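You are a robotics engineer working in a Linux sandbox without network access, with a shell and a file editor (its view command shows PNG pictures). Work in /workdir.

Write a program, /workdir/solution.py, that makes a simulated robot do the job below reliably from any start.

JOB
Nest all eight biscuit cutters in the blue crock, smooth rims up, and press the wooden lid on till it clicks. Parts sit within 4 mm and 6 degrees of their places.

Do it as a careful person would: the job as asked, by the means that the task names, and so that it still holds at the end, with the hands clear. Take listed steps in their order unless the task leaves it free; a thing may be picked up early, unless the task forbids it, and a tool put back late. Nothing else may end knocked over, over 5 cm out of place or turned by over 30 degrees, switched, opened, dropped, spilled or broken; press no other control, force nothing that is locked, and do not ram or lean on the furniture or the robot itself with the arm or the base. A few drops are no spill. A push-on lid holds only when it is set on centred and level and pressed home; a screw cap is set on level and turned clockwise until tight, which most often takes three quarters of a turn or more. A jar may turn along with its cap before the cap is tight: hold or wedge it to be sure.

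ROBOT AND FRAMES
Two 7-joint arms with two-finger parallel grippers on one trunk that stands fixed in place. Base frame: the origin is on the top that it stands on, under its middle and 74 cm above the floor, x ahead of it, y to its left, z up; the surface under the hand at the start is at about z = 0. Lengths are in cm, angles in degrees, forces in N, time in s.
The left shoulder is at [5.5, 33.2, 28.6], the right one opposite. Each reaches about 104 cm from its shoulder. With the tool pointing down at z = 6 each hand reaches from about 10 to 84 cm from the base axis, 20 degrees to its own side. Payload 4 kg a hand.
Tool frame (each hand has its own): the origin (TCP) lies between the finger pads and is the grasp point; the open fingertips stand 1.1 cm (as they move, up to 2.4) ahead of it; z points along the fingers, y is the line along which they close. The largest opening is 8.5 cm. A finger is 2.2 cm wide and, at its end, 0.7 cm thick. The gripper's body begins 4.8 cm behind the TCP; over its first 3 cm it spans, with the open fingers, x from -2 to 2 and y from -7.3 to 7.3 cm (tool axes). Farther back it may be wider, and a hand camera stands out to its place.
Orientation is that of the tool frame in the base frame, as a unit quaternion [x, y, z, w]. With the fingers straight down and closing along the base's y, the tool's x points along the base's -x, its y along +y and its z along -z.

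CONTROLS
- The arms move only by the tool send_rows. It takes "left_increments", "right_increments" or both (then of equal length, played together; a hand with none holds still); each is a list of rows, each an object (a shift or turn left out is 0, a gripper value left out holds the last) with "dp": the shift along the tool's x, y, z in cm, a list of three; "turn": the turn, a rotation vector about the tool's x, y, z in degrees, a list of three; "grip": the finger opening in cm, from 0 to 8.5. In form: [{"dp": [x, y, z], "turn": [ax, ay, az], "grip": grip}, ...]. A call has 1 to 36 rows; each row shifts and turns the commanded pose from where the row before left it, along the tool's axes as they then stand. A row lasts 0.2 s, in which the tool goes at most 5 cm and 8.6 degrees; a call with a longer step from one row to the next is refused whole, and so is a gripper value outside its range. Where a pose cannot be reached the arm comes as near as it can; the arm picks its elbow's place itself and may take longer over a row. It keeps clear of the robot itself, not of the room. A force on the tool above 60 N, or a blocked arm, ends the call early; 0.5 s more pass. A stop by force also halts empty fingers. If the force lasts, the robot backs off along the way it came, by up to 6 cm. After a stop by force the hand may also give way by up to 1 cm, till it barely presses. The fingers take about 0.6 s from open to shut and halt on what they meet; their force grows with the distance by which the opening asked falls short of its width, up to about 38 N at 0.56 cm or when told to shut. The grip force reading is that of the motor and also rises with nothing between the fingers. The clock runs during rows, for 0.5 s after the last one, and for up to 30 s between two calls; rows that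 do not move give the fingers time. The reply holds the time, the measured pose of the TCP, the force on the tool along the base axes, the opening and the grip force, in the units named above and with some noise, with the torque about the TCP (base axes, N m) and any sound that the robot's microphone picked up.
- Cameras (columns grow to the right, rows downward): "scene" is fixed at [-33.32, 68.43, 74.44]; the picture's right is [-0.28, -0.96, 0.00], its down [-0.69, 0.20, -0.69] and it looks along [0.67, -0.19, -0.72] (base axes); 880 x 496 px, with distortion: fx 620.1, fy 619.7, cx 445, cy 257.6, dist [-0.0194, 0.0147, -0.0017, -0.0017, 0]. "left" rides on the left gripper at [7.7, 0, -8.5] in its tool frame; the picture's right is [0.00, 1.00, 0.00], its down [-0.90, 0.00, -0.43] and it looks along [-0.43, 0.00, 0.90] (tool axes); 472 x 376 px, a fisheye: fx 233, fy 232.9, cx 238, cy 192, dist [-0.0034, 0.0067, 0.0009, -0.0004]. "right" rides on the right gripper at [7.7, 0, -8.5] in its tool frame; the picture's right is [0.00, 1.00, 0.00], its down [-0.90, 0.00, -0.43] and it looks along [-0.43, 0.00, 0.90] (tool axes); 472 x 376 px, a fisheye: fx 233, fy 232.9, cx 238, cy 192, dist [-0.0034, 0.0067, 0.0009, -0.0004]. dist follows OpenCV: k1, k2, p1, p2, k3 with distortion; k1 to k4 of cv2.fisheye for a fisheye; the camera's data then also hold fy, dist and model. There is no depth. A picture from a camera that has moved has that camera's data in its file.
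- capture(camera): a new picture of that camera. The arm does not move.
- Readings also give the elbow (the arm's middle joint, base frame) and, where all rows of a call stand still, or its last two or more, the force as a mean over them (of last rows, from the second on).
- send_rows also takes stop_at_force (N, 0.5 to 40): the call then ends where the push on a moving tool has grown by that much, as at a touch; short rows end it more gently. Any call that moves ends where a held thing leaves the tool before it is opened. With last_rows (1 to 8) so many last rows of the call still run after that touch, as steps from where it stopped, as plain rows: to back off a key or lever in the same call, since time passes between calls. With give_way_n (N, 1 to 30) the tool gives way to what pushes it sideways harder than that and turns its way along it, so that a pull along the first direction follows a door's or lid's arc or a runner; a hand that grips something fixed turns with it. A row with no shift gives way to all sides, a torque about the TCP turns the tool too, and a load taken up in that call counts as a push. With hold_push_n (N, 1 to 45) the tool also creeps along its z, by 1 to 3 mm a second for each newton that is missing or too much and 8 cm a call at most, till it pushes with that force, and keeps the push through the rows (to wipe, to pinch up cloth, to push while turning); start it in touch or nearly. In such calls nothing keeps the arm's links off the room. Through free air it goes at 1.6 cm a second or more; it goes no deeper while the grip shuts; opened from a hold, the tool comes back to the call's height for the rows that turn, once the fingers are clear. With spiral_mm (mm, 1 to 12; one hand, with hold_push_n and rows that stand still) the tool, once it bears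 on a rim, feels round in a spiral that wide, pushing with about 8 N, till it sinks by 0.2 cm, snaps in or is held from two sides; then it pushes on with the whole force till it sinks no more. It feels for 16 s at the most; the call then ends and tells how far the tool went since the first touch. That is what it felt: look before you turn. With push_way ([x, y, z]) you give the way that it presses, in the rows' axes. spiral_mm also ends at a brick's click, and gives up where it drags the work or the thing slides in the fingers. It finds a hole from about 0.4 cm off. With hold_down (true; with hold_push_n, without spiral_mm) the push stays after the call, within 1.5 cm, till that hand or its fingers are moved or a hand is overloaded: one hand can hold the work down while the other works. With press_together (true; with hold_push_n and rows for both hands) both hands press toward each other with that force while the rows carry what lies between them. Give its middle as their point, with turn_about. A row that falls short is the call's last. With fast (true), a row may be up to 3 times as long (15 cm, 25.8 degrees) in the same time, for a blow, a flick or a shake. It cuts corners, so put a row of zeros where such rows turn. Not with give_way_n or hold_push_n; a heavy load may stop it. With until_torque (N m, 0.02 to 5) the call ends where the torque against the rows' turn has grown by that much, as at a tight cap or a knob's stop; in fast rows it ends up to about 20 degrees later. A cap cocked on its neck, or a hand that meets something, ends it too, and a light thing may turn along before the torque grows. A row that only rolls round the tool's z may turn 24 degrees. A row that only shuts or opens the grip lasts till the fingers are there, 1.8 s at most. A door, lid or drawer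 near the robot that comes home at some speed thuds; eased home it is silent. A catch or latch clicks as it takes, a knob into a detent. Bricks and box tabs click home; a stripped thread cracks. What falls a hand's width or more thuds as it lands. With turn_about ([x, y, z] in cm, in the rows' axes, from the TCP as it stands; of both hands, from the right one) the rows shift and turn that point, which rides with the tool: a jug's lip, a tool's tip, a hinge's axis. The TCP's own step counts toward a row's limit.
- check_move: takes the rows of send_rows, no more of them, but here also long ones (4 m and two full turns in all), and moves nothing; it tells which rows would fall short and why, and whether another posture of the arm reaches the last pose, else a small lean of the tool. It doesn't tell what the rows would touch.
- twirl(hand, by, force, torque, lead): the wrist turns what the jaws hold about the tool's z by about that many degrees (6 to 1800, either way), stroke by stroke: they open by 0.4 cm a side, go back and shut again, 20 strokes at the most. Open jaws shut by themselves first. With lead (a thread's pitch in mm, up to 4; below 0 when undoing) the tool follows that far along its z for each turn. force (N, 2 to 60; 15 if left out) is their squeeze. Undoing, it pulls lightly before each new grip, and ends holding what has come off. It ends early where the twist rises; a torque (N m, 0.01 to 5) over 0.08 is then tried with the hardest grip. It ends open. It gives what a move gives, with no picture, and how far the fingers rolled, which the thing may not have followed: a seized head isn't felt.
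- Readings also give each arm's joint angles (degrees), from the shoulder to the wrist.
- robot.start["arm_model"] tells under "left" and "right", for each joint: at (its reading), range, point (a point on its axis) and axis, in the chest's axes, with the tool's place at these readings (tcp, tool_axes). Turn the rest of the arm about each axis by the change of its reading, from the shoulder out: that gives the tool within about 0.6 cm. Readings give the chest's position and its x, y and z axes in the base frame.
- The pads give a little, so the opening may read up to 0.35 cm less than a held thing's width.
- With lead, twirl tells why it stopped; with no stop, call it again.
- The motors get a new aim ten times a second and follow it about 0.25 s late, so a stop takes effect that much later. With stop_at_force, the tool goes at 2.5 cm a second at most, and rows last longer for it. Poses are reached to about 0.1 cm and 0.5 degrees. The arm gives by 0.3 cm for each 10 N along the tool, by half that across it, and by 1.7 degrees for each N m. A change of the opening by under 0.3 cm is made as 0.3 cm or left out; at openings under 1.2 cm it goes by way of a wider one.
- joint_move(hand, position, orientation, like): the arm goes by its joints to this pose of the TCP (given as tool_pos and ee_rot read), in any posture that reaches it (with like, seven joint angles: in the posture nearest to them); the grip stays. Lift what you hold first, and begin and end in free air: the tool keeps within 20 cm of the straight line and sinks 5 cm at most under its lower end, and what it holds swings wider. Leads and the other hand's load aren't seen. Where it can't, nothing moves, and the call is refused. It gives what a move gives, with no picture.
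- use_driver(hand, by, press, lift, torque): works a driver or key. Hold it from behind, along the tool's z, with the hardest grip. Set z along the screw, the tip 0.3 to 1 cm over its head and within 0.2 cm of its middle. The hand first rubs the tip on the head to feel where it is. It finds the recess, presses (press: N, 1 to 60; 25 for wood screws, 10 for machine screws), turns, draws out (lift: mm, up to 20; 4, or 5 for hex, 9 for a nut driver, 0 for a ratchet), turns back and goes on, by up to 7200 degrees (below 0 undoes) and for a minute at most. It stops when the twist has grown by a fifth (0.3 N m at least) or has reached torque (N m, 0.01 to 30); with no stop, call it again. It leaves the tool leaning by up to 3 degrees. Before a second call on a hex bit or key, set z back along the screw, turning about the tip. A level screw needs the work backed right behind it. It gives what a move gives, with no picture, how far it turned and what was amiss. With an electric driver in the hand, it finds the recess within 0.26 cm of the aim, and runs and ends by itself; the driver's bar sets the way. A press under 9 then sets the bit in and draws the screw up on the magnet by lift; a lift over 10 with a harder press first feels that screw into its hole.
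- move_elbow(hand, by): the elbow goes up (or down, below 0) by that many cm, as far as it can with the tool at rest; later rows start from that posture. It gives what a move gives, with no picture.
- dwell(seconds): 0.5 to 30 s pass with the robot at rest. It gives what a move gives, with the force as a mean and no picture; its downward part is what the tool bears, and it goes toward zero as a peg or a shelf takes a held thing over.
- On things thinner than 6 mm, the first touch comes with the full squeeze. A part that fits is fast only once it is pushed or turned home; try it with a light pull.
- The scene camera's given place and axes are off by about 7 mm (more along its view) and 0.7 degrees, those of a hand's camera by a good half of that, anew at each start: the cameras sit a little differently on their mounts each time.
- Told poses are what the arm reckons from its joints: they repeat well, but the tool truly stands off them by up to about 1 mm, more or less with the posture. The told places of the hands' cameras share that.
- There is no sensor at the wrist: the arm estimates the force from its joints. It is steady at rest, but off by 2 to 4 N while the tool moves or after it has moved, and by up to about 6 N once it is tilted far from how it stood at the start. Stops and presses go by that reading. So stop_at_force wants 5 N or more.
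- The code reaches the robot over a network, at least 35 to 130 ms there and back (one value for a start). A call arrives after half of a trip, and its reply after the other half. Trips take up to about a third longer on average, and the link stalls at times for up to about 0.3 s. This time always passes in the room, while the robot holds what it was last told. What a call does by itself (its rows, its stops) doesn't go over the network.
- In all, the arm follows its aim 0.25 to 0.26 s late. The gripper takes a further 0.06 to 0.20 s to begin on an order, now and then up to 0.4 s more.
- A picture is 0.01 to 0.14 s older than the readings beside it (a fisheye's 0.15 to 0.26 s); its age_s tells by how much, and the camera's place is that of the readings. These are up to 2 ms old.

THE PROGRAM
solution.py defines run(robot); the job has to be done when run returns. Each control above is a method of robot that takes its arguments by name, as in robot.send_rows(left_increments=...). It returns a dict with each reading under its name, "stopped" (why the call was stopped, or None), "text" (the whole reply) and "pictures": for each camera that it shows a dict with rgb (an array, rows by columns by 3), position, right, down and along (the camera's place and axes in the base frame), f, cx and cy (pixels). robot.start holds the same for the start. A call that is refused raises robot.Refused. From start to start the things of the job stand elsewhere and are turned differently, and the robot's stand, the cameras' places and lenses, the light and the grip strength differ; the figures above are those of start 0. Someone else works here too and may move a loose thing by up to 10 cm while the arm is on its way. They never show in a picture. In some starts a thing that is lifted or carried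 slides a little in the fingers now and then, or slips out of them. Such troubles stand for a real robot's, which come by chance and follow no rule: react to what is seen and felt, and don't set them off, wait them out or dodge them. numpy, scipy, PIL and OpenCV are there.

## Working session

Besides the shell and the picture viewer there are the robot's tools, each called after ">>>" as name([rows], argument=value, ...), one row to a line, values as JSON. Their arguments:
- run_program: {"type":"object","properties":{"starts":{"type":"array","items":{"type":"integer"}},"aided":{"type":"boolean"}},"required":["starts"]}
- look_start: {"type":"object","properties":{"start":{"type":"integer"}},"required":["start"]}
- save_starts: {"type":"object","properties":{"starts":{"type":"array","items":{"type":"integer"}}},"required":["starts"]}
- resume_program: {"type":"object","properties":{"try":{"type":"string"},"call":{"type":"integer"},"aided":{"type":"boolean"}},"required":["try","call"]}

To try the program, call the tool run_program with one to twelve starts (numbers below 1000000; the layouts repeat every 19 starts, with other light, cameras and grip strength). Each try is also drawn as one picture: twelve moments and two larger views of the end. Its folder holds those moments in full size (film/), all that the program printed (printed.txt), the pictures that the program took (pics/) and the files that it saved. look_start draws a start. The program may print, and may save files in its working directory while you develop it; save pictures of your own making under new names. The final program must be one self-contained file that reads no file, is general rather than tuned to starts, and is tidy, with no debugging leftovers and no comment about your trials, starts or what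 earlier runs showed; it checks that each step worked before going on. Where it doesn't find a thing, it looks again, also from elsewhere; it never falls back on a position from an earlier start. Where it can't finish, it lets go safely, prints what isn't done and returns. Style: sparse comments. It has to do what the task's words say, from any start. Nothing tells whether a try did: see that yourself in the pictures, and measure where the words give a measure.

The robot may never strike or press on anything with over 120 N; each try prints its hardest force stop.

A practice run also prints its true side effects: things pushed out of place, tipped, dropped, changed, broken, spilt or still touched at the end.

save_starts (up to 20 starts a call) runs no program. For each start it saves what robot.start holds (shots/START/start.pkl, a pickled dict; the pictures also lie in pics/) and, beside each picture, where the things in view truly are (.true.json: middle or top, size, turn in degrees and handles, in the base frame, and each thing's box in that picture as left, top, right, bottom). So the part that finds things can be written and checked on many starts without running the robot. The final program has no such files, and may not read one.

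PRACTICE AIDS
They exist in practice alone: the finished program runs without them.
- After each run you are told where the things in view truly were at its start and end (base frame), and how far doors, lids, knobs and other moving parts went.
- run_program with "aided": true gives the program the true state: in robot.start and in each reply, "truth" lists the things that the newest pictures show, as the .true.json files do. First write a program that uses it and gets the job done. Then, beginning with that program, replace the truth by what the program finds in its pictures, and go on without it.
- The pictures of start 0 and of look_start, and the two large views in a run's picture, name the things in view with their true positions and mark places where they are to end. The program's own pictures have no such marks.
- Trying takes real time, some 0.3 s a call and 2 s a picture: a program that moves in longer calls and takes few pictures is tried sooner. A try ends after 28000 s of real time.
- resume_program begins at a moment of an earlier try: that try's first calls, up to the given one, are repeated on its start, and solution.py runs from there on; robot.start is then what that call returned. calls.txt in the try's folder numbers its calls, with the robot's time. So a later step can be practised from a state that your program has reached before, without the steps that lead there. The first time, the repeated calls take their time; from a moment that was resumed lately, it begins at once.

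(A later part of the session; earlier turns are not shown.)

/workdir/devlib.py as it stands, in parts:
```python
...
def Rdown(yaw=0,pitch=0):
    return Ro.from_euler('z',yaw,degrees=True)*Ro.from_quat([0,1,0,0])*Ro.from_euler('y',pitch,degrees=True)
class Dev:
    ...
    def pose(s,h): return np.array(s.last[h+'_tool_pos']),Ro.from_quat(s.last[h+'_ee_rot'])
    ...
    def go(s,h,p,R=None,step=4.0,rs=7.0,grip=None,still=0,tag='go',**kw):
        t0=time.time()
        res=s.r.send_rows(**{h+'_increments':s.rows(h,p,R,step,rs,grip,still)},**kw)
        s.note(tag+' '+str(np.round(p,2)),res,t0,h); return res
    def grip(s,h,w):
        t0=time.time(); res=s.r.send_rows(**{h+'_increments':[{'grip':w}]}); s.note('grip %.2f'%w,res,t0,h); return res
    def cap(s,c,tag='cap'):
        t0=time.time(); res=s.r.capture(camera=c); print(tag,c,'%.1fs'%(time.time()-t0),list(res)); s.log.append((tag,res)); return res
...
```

View /workdir/v/a.png

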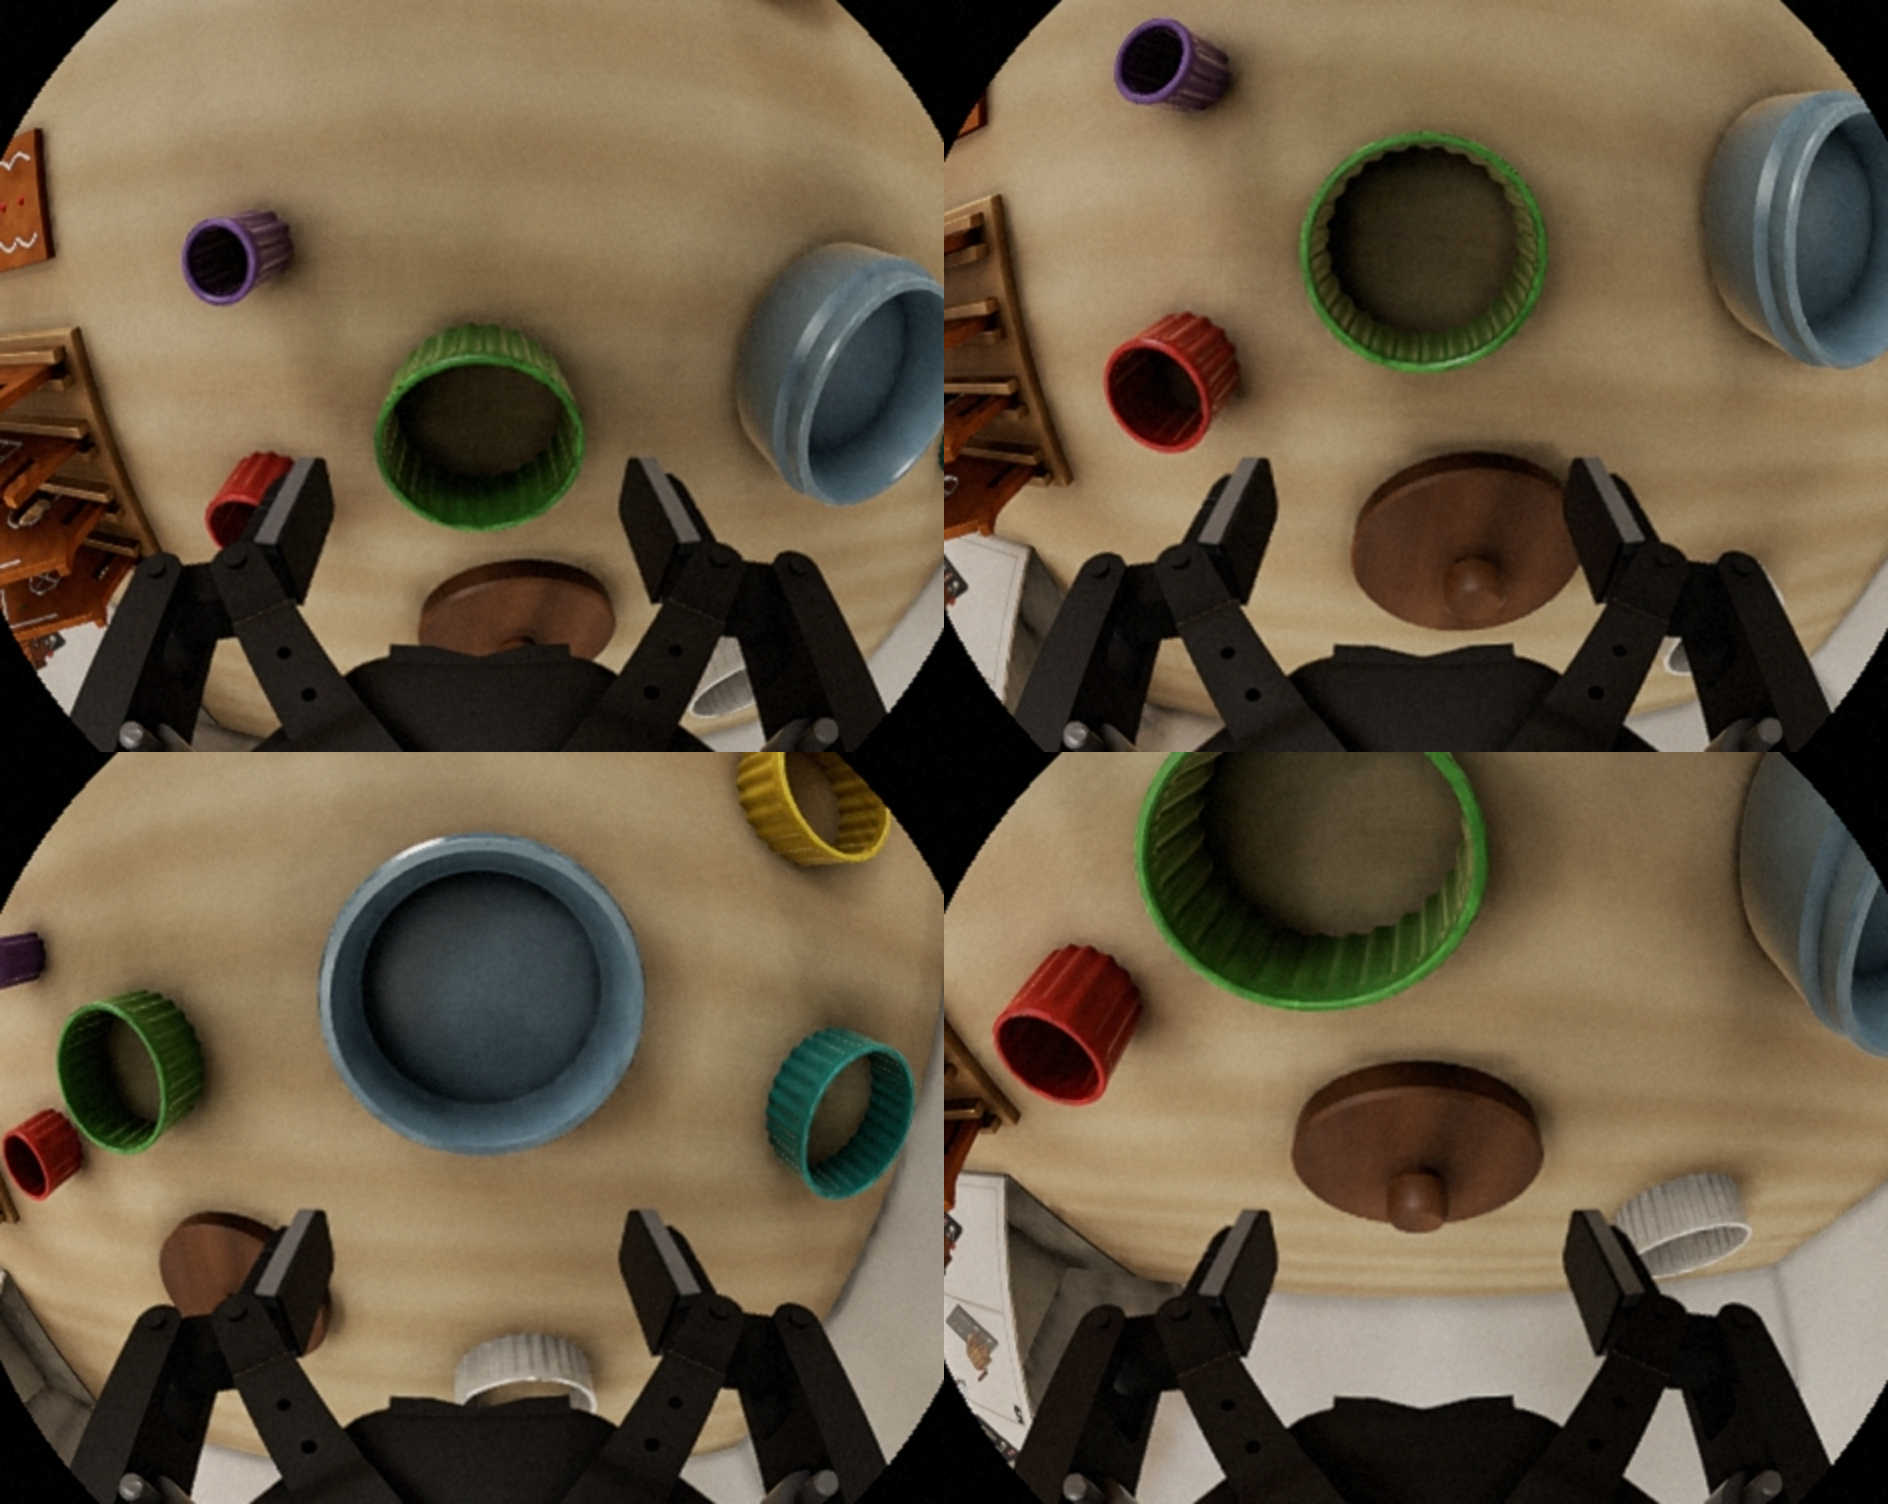

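```bash
cd /workdir; cat > vlib.py <<'E'
import numpy as np, cv2, json, pickle
def load(path):
    p=json.load(open(path+'.json'))
    for k in('position','right','down','along','dist'): p[k]=np.array(p[k],float)
    p['rgb']=cv2.imread(path+'.png')[:,:,::-1].copy(); return p
def project(p,P):
    R=np.array([p['right'],p['down'],p['along']]); q=(np.asarray(P,float)-p['position'])@R.T
    x,y,z=q[...,0],q[...,1],q[...,2]; k=p['dist']
    if p['model']=='fisheye':
        r=np.hypot(x,y)+1e-12; t=np.arctan2(r,z); t2=t*t
        s=t*(1+t2*(k[0]+t2*(k[1]+t2*(k[2]+t2*k[3]))))/r; u,v=x*s,y*s
    else:
        x,y=x/z,y/z; r2=x*x+y*y; s=1+r2*(k[0]+r2*(k[1]+r2*k[4]))
        u=x*s+2*k[2]*x*y+k[3]*(r2+2*x*x); v=y*s+k[2]*(r2+2*y*y)+2*k[3]*x*y
    return np.stack([p['f']*u+p['cx'],p['fy']*v+p['cy']],-1)
def rect(p,c,z,half,res):
    g=np.arange(-half,half,res); X,Y=np.meshgrid(g,g,indexing='ij')
    uv=project(p,np.stack([X+c[0],Y+c[1],X*0+z],-1)).astype(np.float32)
    return cv2.remap(p['rgb'],uv[...,0],uv[...,1],cv2.INTER_CUBIC)
def grid(ims,n):
    ims=list(ims)
    while len(ims)%n: ims.append(ims[0]*0)
    return np.vstack([np.hstack(ims[i:i+n]) for i in range(0,len(ims),n)])
def save(name,im): cv2.imwrite(name,np.ascontiguousarray(im[:,:,::-1]))
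E
python3 -c "
from vlib import *
d='runs/002_start1/pics/'
ims=[]
for n,c,z in[(6,(37.1,10.3),3.2),(10,(34.9,25.6),4.4),(18,(37.1,10.3),3.2),(14,(50.5,12.4),1.4)]:
    im=rect(load(d+f'{n:03d}_right'),c,z,6,0.02).copy()
    im=(255*(im/255.)**0.7).astype(np.uint8)
    for k in range(0,600,50): cv2.line(im,(k,295),(k,305),(255,255,0)); cv2.line(im,(295,k),(305,k),(255,255,0))
    ims.append(im)
save('v/a.png',grid(ims,2))
import pickle
L=pickle.load(open('runs/002_start1/log.pkl','rb'))
print({k:v for k,v in L[1][1].items() if k not in('truth','pictures')}); print({k:v for k,v in L[1][1]['pictures']['right'].items() if k!='rgb'})
print(list(L[0][1]))
"
```

```text
{'stopped': None, 'text': 'taken', 'taken': ''}
{'position': array([29.44, 10.39, 20.33]), 'right': array([ 3.0e-04,  1.0e+00, -2.2e-03]), 'down': array([9.030e-01, 7.000e-04, 4.297e-01]), 'along': array([ 0.4297, -0.002 , -0.9029]), 'f': 233.0, 'cx': 238.0, 'cy': 192.0, 'fy': 232.9, 'dist': array([-0.0034,  0.0067,  0.0009, -0.0004]), 'model': 'fisheye', 'age_s': 0.225}
['stopped', 'text', 'clock', 'left_tool_pos', 'left_ee_rot', 'left_wrist_force', 'left_moment', 'left_width', 'left_grip_force', 'left_joint angles', 'left_elbow', 'right_tool_pos', 'right_ee_rot', 'right_wrist_force', 'right_moment', 'right_width', 'right_grip_force', 'right_joint angles', 'right_elbow', "right joints allow a turn about the tool's z of", 'chest position', 'chest axes', 'truth', 'pictures']
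```

View /workdir/v/a.png

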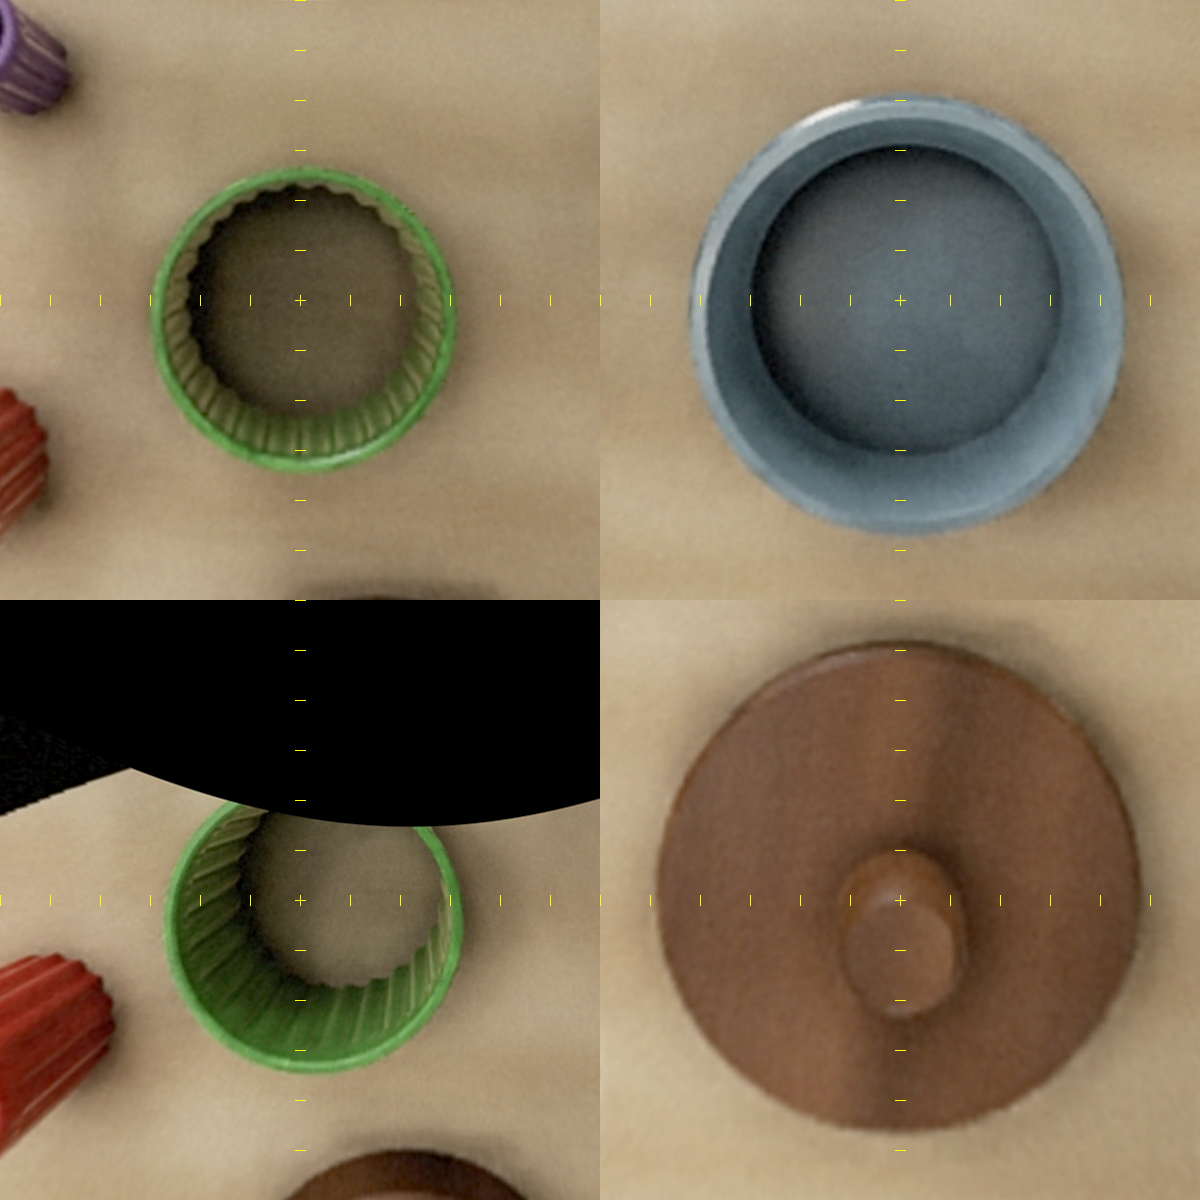

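```bash
cd /workdir; python3 -c "
from vlib import *
d='runs/002_start1/pics/'
T=json.load(open('shots/1/pics/000_scene.true.json'))['things']
ims=[]
for n in (2,6,10,14):
    p=load(d+f'{n:03d}_right'); im=cv2.resize(p['rgb'],None,fx=2,fy=2,interpolation=cv2.INTER_CUBIC)
    a=np.linspace(0,2*np.pi,40)
    for t in T:
        if 'holder' in t['name'] or 'ginger' in t['name']: continue
        r=t['size'][0]/2
        for z in ([3.2] if 'cutter' in t['name'] else [0]):
            uv=project(p,np.stack([t['centre'][0]+r*np.cos(a),t['centre'][1]+r*np.sin(a),a*0+z],-1))*2+.5
            for u in uv: cv2.circle(im,(int(round(u[0])),int(round(u[1]))),1,(255,0,255),-1)
    ims.append(im)
save('v/a.png',grid(ims,2))
"
```

```text
(no output)
```

View /workdir/v/a.png

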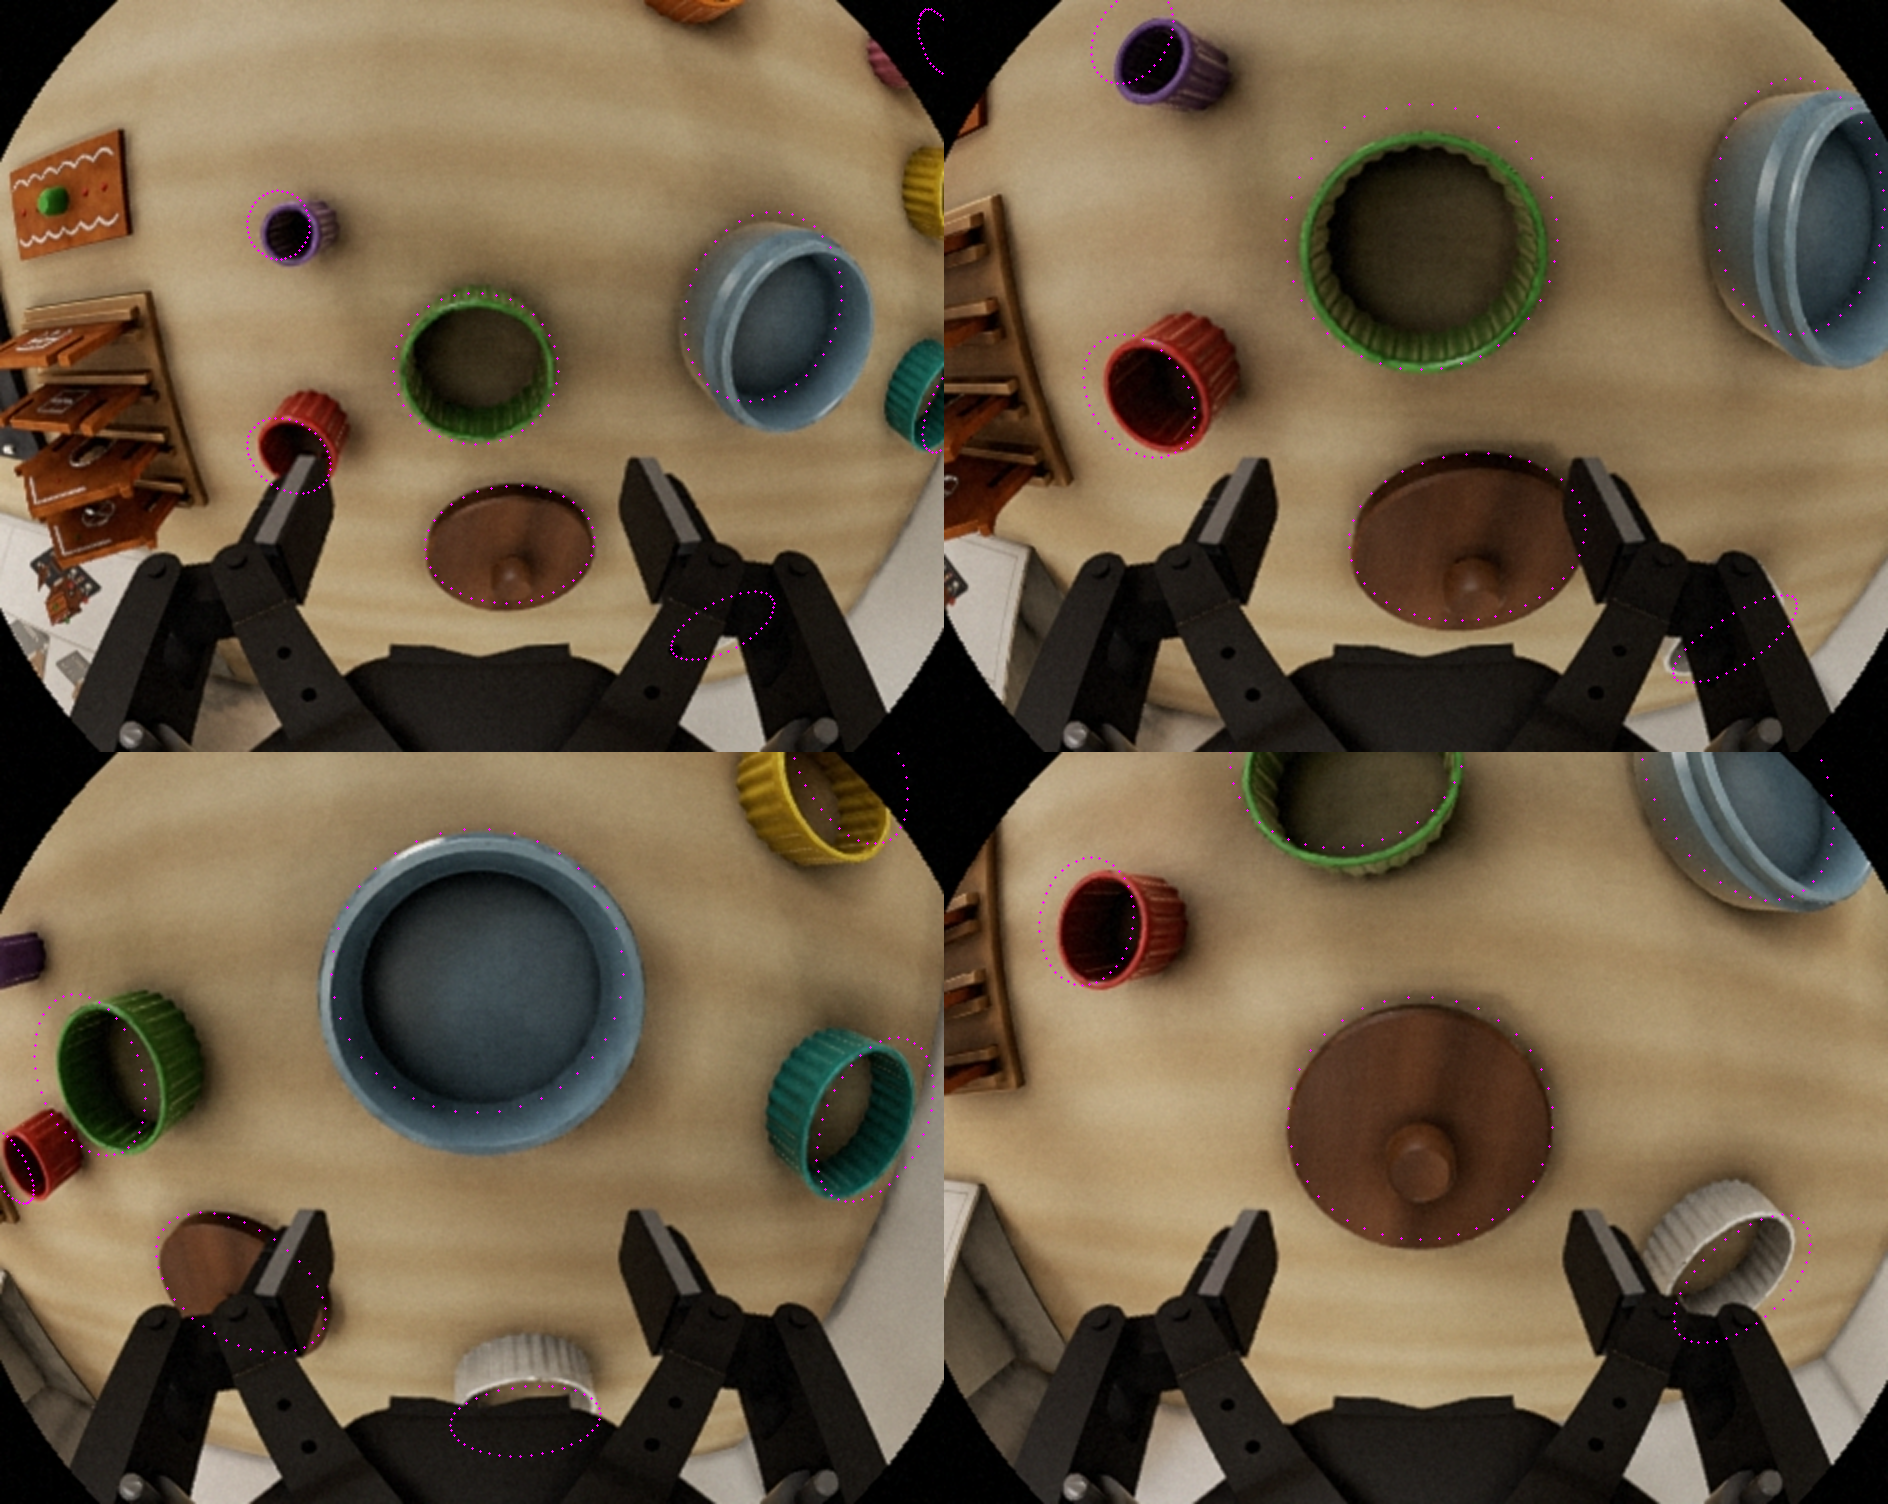

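```bash
cd /workdir; cat >> devlib.py <<'E'
    def fine(s,h,p,R=None,**kw):
        s.go(h,p,R,**kw)
        for i in range(2):
            q,Q=s.pose(h)
            if np.linalg.norm(q-np.array(p))<0.04: break
            s.go(h,p,R,tag='  fix')
    def truth(s,name):
        T=s.last['truth']
        for t in T:
            if t['name'].startswith(name): return t
E
cat devlib.py > solution.py; cat >> solution.py <<'E'
def run(robot):
    d=Dev(robot)
    T={t['name'].split()[0]:np.array(t['centre']) for t in robot.start['truth']}
    d.go('right',[35,-25,35],Rdown(0))
    h='left'; c=T['stoneware']; R=Rdown(0)
    def show(n): print('   TRUE',d.truth(n))
    for n,r in [('white',4.15),('teal',3.75)]:
        g=T[n]
        d.go(h,[g[0],g[1],9],R,grip=2*r-3.2); d.cap(h)
        d.fine(h,[g[0],g[1],3.4],R); d.cap(h); d.cap('scene')
        d.grip(h,2*r-1.2); show(n); d.cap(h)
        d.go(h,[g[0],g[1],9],R); show(n); d.cap(h)
        d.fine(h,[c[0],c[1],9],R); show(n); d.cap(h); d.cap('scene')
        d.go(h,[c[0],c[1],3.7],R,step=1,stop_at_force=6); show(n); d.cap(h)
        d.grip(h,2*r-3.2); show(n)
        d.go(h,[c[0],c[1],9],R); show(n); d.cap(h)
    for n,r in [('green',3.35),('red',2.15),('purple',1.35)]:
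        g=T[n]
        d.go(h,[g[0],g[1],9],R,grip=2*r+1.2)
        d.fine(h,[g[0],g[1],4.0],R); d.cap(h); d.cap('scene')
        d.grip(h,0); show(n); d.cap(h)
        d.go(h,[g[0],g[1],10],R); show(n); d.cap(h)
        d.fine(h,[c[0],c[1],10],R); show(n); d.cap(h); d.cap('scene')
        d.go(h,[c[0],c[1],4.5],R,step=1,stop_at_force=6); show(n); d.cap(h)
        d.grip(h,2*r+0.4); show(n)
        d.go(h,[c[0],c[1],9],R); show(n); d.cap(h)
    g=T['wooden']; n='wooden'
    d.go(h,[g[0],g[1],9],R,grip=4)
    d.fine(h,[g[0],g[1],4.0],R); d.cap(h); d.cap('scene')
    d.grip(h,0); show(n); d.cap(h)
    d.go(h,[g[0],g[1],10],R); show(n); d.cap(h)
    d.fine(h,[c[0],c[1],10],R); show(n); d.cap(h); d.cap('scene')
    r=d.go(h,[c[0],c[1],6],R,step=1,stop_at_force=6); show(n); print(r['text']); d.cap(h);d.cap('scene')
    r=robot.send_rows(left_increments=[{}]*8,hold_push_n=30); print(r['text']); d.last=r; show(n); d.cap('scene')
    d.grip(h,4); show(n)
    d.go(h,[c[0],c[1],15],R); show(n); d.cap(h)
    d.save()
E
```

```text
(no output)
```

>>> run_program(starts=[1], aided=true)

```text
start 1: the program ran to its end; ended at 100 s after 124 calls; force stops 0; side effects: none; picture: runs/003_start1/film.png
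truly, at the start (base frame, cm): stoneware crock middle [34.9, 25.6, 2.2], turned -66.0 degrees; white biscuit cutter middle [57.2, 28.3, 1.6], turned -158.0 degrees; teal biscuit cutter middle [39.0, 42.4, 1.6], turned -170.0 degrees; green biscuit cutter middle [37.1, 10.3, 1.6], turned 175.0 degrees; yellow biscuit cutter middle [25.5, 38.5, 1.6], turned -15.0 degrees; orange biscuit cutter middle [18.0, 19.7, 1.6], turned -124.0 degrees; red biscuit cutter middle [41.4, 1.4, 1.6], turned -28.0 degrees; pink biscuit cutter middle [18.3, 33.7, 1.6], turned 78.0 degrees; purple biscuit cutter middle [30.8, 2.7, 1.6], turned 64.0 degrees; wooden lid middle [50.5, 12.4, 1.8], turned 171.0 degrees; gingerbread door gable middle [42.4, -13.8, 5.2], turned -90.0 degrees; gingerbread side wall middle [38.6, -13.8, 3.6], turned -90.0 degrees; gingerbread side wall middle [34.8, -13.8, 3.6], turned -90.0 degrees; gingerbread back gable middle [46.2, -13.8, 5.2], turned -90.0 degrees; wall biscuit holder middle [40.5, -13.8, 0.9], turned -90.0 degrees; gingerbread roof panel middle [27.0, -13.8, 1.1], turned 0.0 degrees
truly, at the end (base frame, cm): stoneware crock middle [34.7, 24.1, 2.2], turned -68.0 degrees; white biscuit cutter middle [57.8, 28.3, 1.6], turned -157.0 degrees; teal biscuit cutter middle [38.6, 42.2, 1.6], turned -169.0 degrees; green biscuit cutter middle [35.1, 24.6, 2.6], turned 171.0 degrees; yellow biscuit cutter middle [25.5, 38.5, 1.6], turned -15.0 degrees; orange biscuit cutter middle [18.0, 19.7, 1.6], turned -124.0 degrees; pink biscuit cutter middle [18.3, 33.7, 1.6], turned 78.0 degrees; wooden lid middle [34.9, 25.9, 5.9], turned 172.0 degrees; gingerbread door gable middle [42.4, -13.8, 5.2], turned -90.0 degrees; gingerbread side wall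 middle [34.8, -13.8, 3.6], turned -90.0 degrees; gingerbread side wall middle [38.6, -13.8, 3.6], turned -90.0 degrees; gingerbread back gable middle [46.2, -13.8, 5.2], turned -90.0 degrees; slate platter middle [37.0, -36.0, 1.2], turned -90.0 degrees; wall biscuit holder middle [40.5, -13.8, 0.9], turned -90.0 degrees; striped candy stick middle [24.0, -36.0, 1.2], turned 0.0 degrees; gingerbread roof panel middle [27.0, -13.8, 1.1], turned 0.0 degrees
ight_joint angles: [23.8, -1.6, 8.2, 100.2, 0.2, 81.4, 164.4]
right_elbow: [5.2, -33.89, 70.61]
left joints allow a turn about the tool's z of: [360.0, -60.0]
chest position: [-0.01, 0.0, 28.59]
chest axes: [[1.0, 0.0, 0.0], [0.0, 1.0, 0.0], [0.0, 0.0, 1.0]]
stopped in row 3 (left hand): the force on the tool changed by as much as was asked; the commanded pose now lies on the row's line, as far along as the tool got
cap left 1.4s ['stopped', 'text', 'taken', 'truth', 'pictures']
cap scene 1.7s ['stopped', 'text', 'taken', 'truth', 'pictures']
clock: 96.8
left_tool_pos: [34.93, 25.75, 8.19]
left_ee_rot: [0.0, 1.0, -0.005, -0.003]
left_wrist_force: [-3.1, 2.4, 27.4]
left_mean force: [-3.99, 3.11, 25.11]
left_moment: [-0.24, 0.14, 0.02]
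left_width: 2.49
left_grip_force: 25.9
left_joint angles: [63.2, 41.1, 74.0, 133.1, -56.2, 50.3, -130.1]
left_elbow: [19.5, 8.38, 59.89]
right_tool_pos: [34.94, -24.94, 34.99]
right_ee_rot: [0.0, 1.0, 0.0, 0.0]
right_wrist_force: [-1.1, 2.2, 1.3]
right_mean force: [-1.08, 2.16, 1.29]
right_moment: [-0.39, -0.12, -0.17]
right_width: 8.51
right_grip_force: 0.0
right_joint angles: [23.8, -1.6, 8.2, 100.2, 0.2, 81.4, 164.4]
right_elbow: [5.2, -33.89, 70.61]
left joints allow a turn about the tool's z of: [360.0, -60.0]
chest position: [-0.02, 0.0, 28.59]
chest axes: [[1.0, 0.0, 0.0003], [0.0, 1.0, 0.0002], [-0.0003, -0.0002, 1.0]]
   TRUE {'name': 'wooden lid', 'centre': [34.9, 25.7, 6.1], 'size': [10.5, 10.5, 3.6], 'yaw': 171.0, 'tilt': 2, 'foot_top_z': [4.1, 8.1]}
cap scene 1.7s ['stopped', 'text', 'taken', 'truth', 'pictures']
grip 4.00 2.5s {'clock': 98.7, 'stopped': None, 'left_tool_pos': [34.93, 25.73, 8.23], 'left_ee_rot': [0.0, 1.0, -0.005, -0.003], 'left_wrist_force': [0.8, 0.5, -0.1], 'left_width': 4.05, 'left_grip_force': 0.1, 'left_joint angles': [63.3, 41.0, 74.0, 133.1, -56.1, 50.3, -130.2]} []
   TRUE {'name': 'wooden lid', 'centre': [34.9, 25.9, 5.9], 'size': [10.5, 10.5, 3.6], 'yaw': 172.0, 'tilt': 9, 'foot_top_z': [3.3, 8.6]}
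go [34.9 25.6 15. ] 1.1s {'clock': 99.8, 'stopped': None, 'left_tool_pos': [34.76, 25.43, 14.01], 'left_ee_rot': [0.0, 1.0, 0.005, 0.002], 'left_wrist_force': [-0.7, 1.1, 0.6], 'left_width': 4.05, 'left_grip_force': 0.0, 'left_joint angles': [74.3, 35.8, 86.2, 129.1, -43.5, 56.7, -141.6]} []
   TRUE {'name': 'wooden lid', 'centre': [34.9, 25.9, 5.9], 'size': [10.5, 10.5, 3.6], 'yaw': 172.0, 'tilt': 10, 'foot_top_z': [3.2, 8.6]}
cap left 1.3s ['stopped', 'text', 'taken', 'truth', 'pictures']
```

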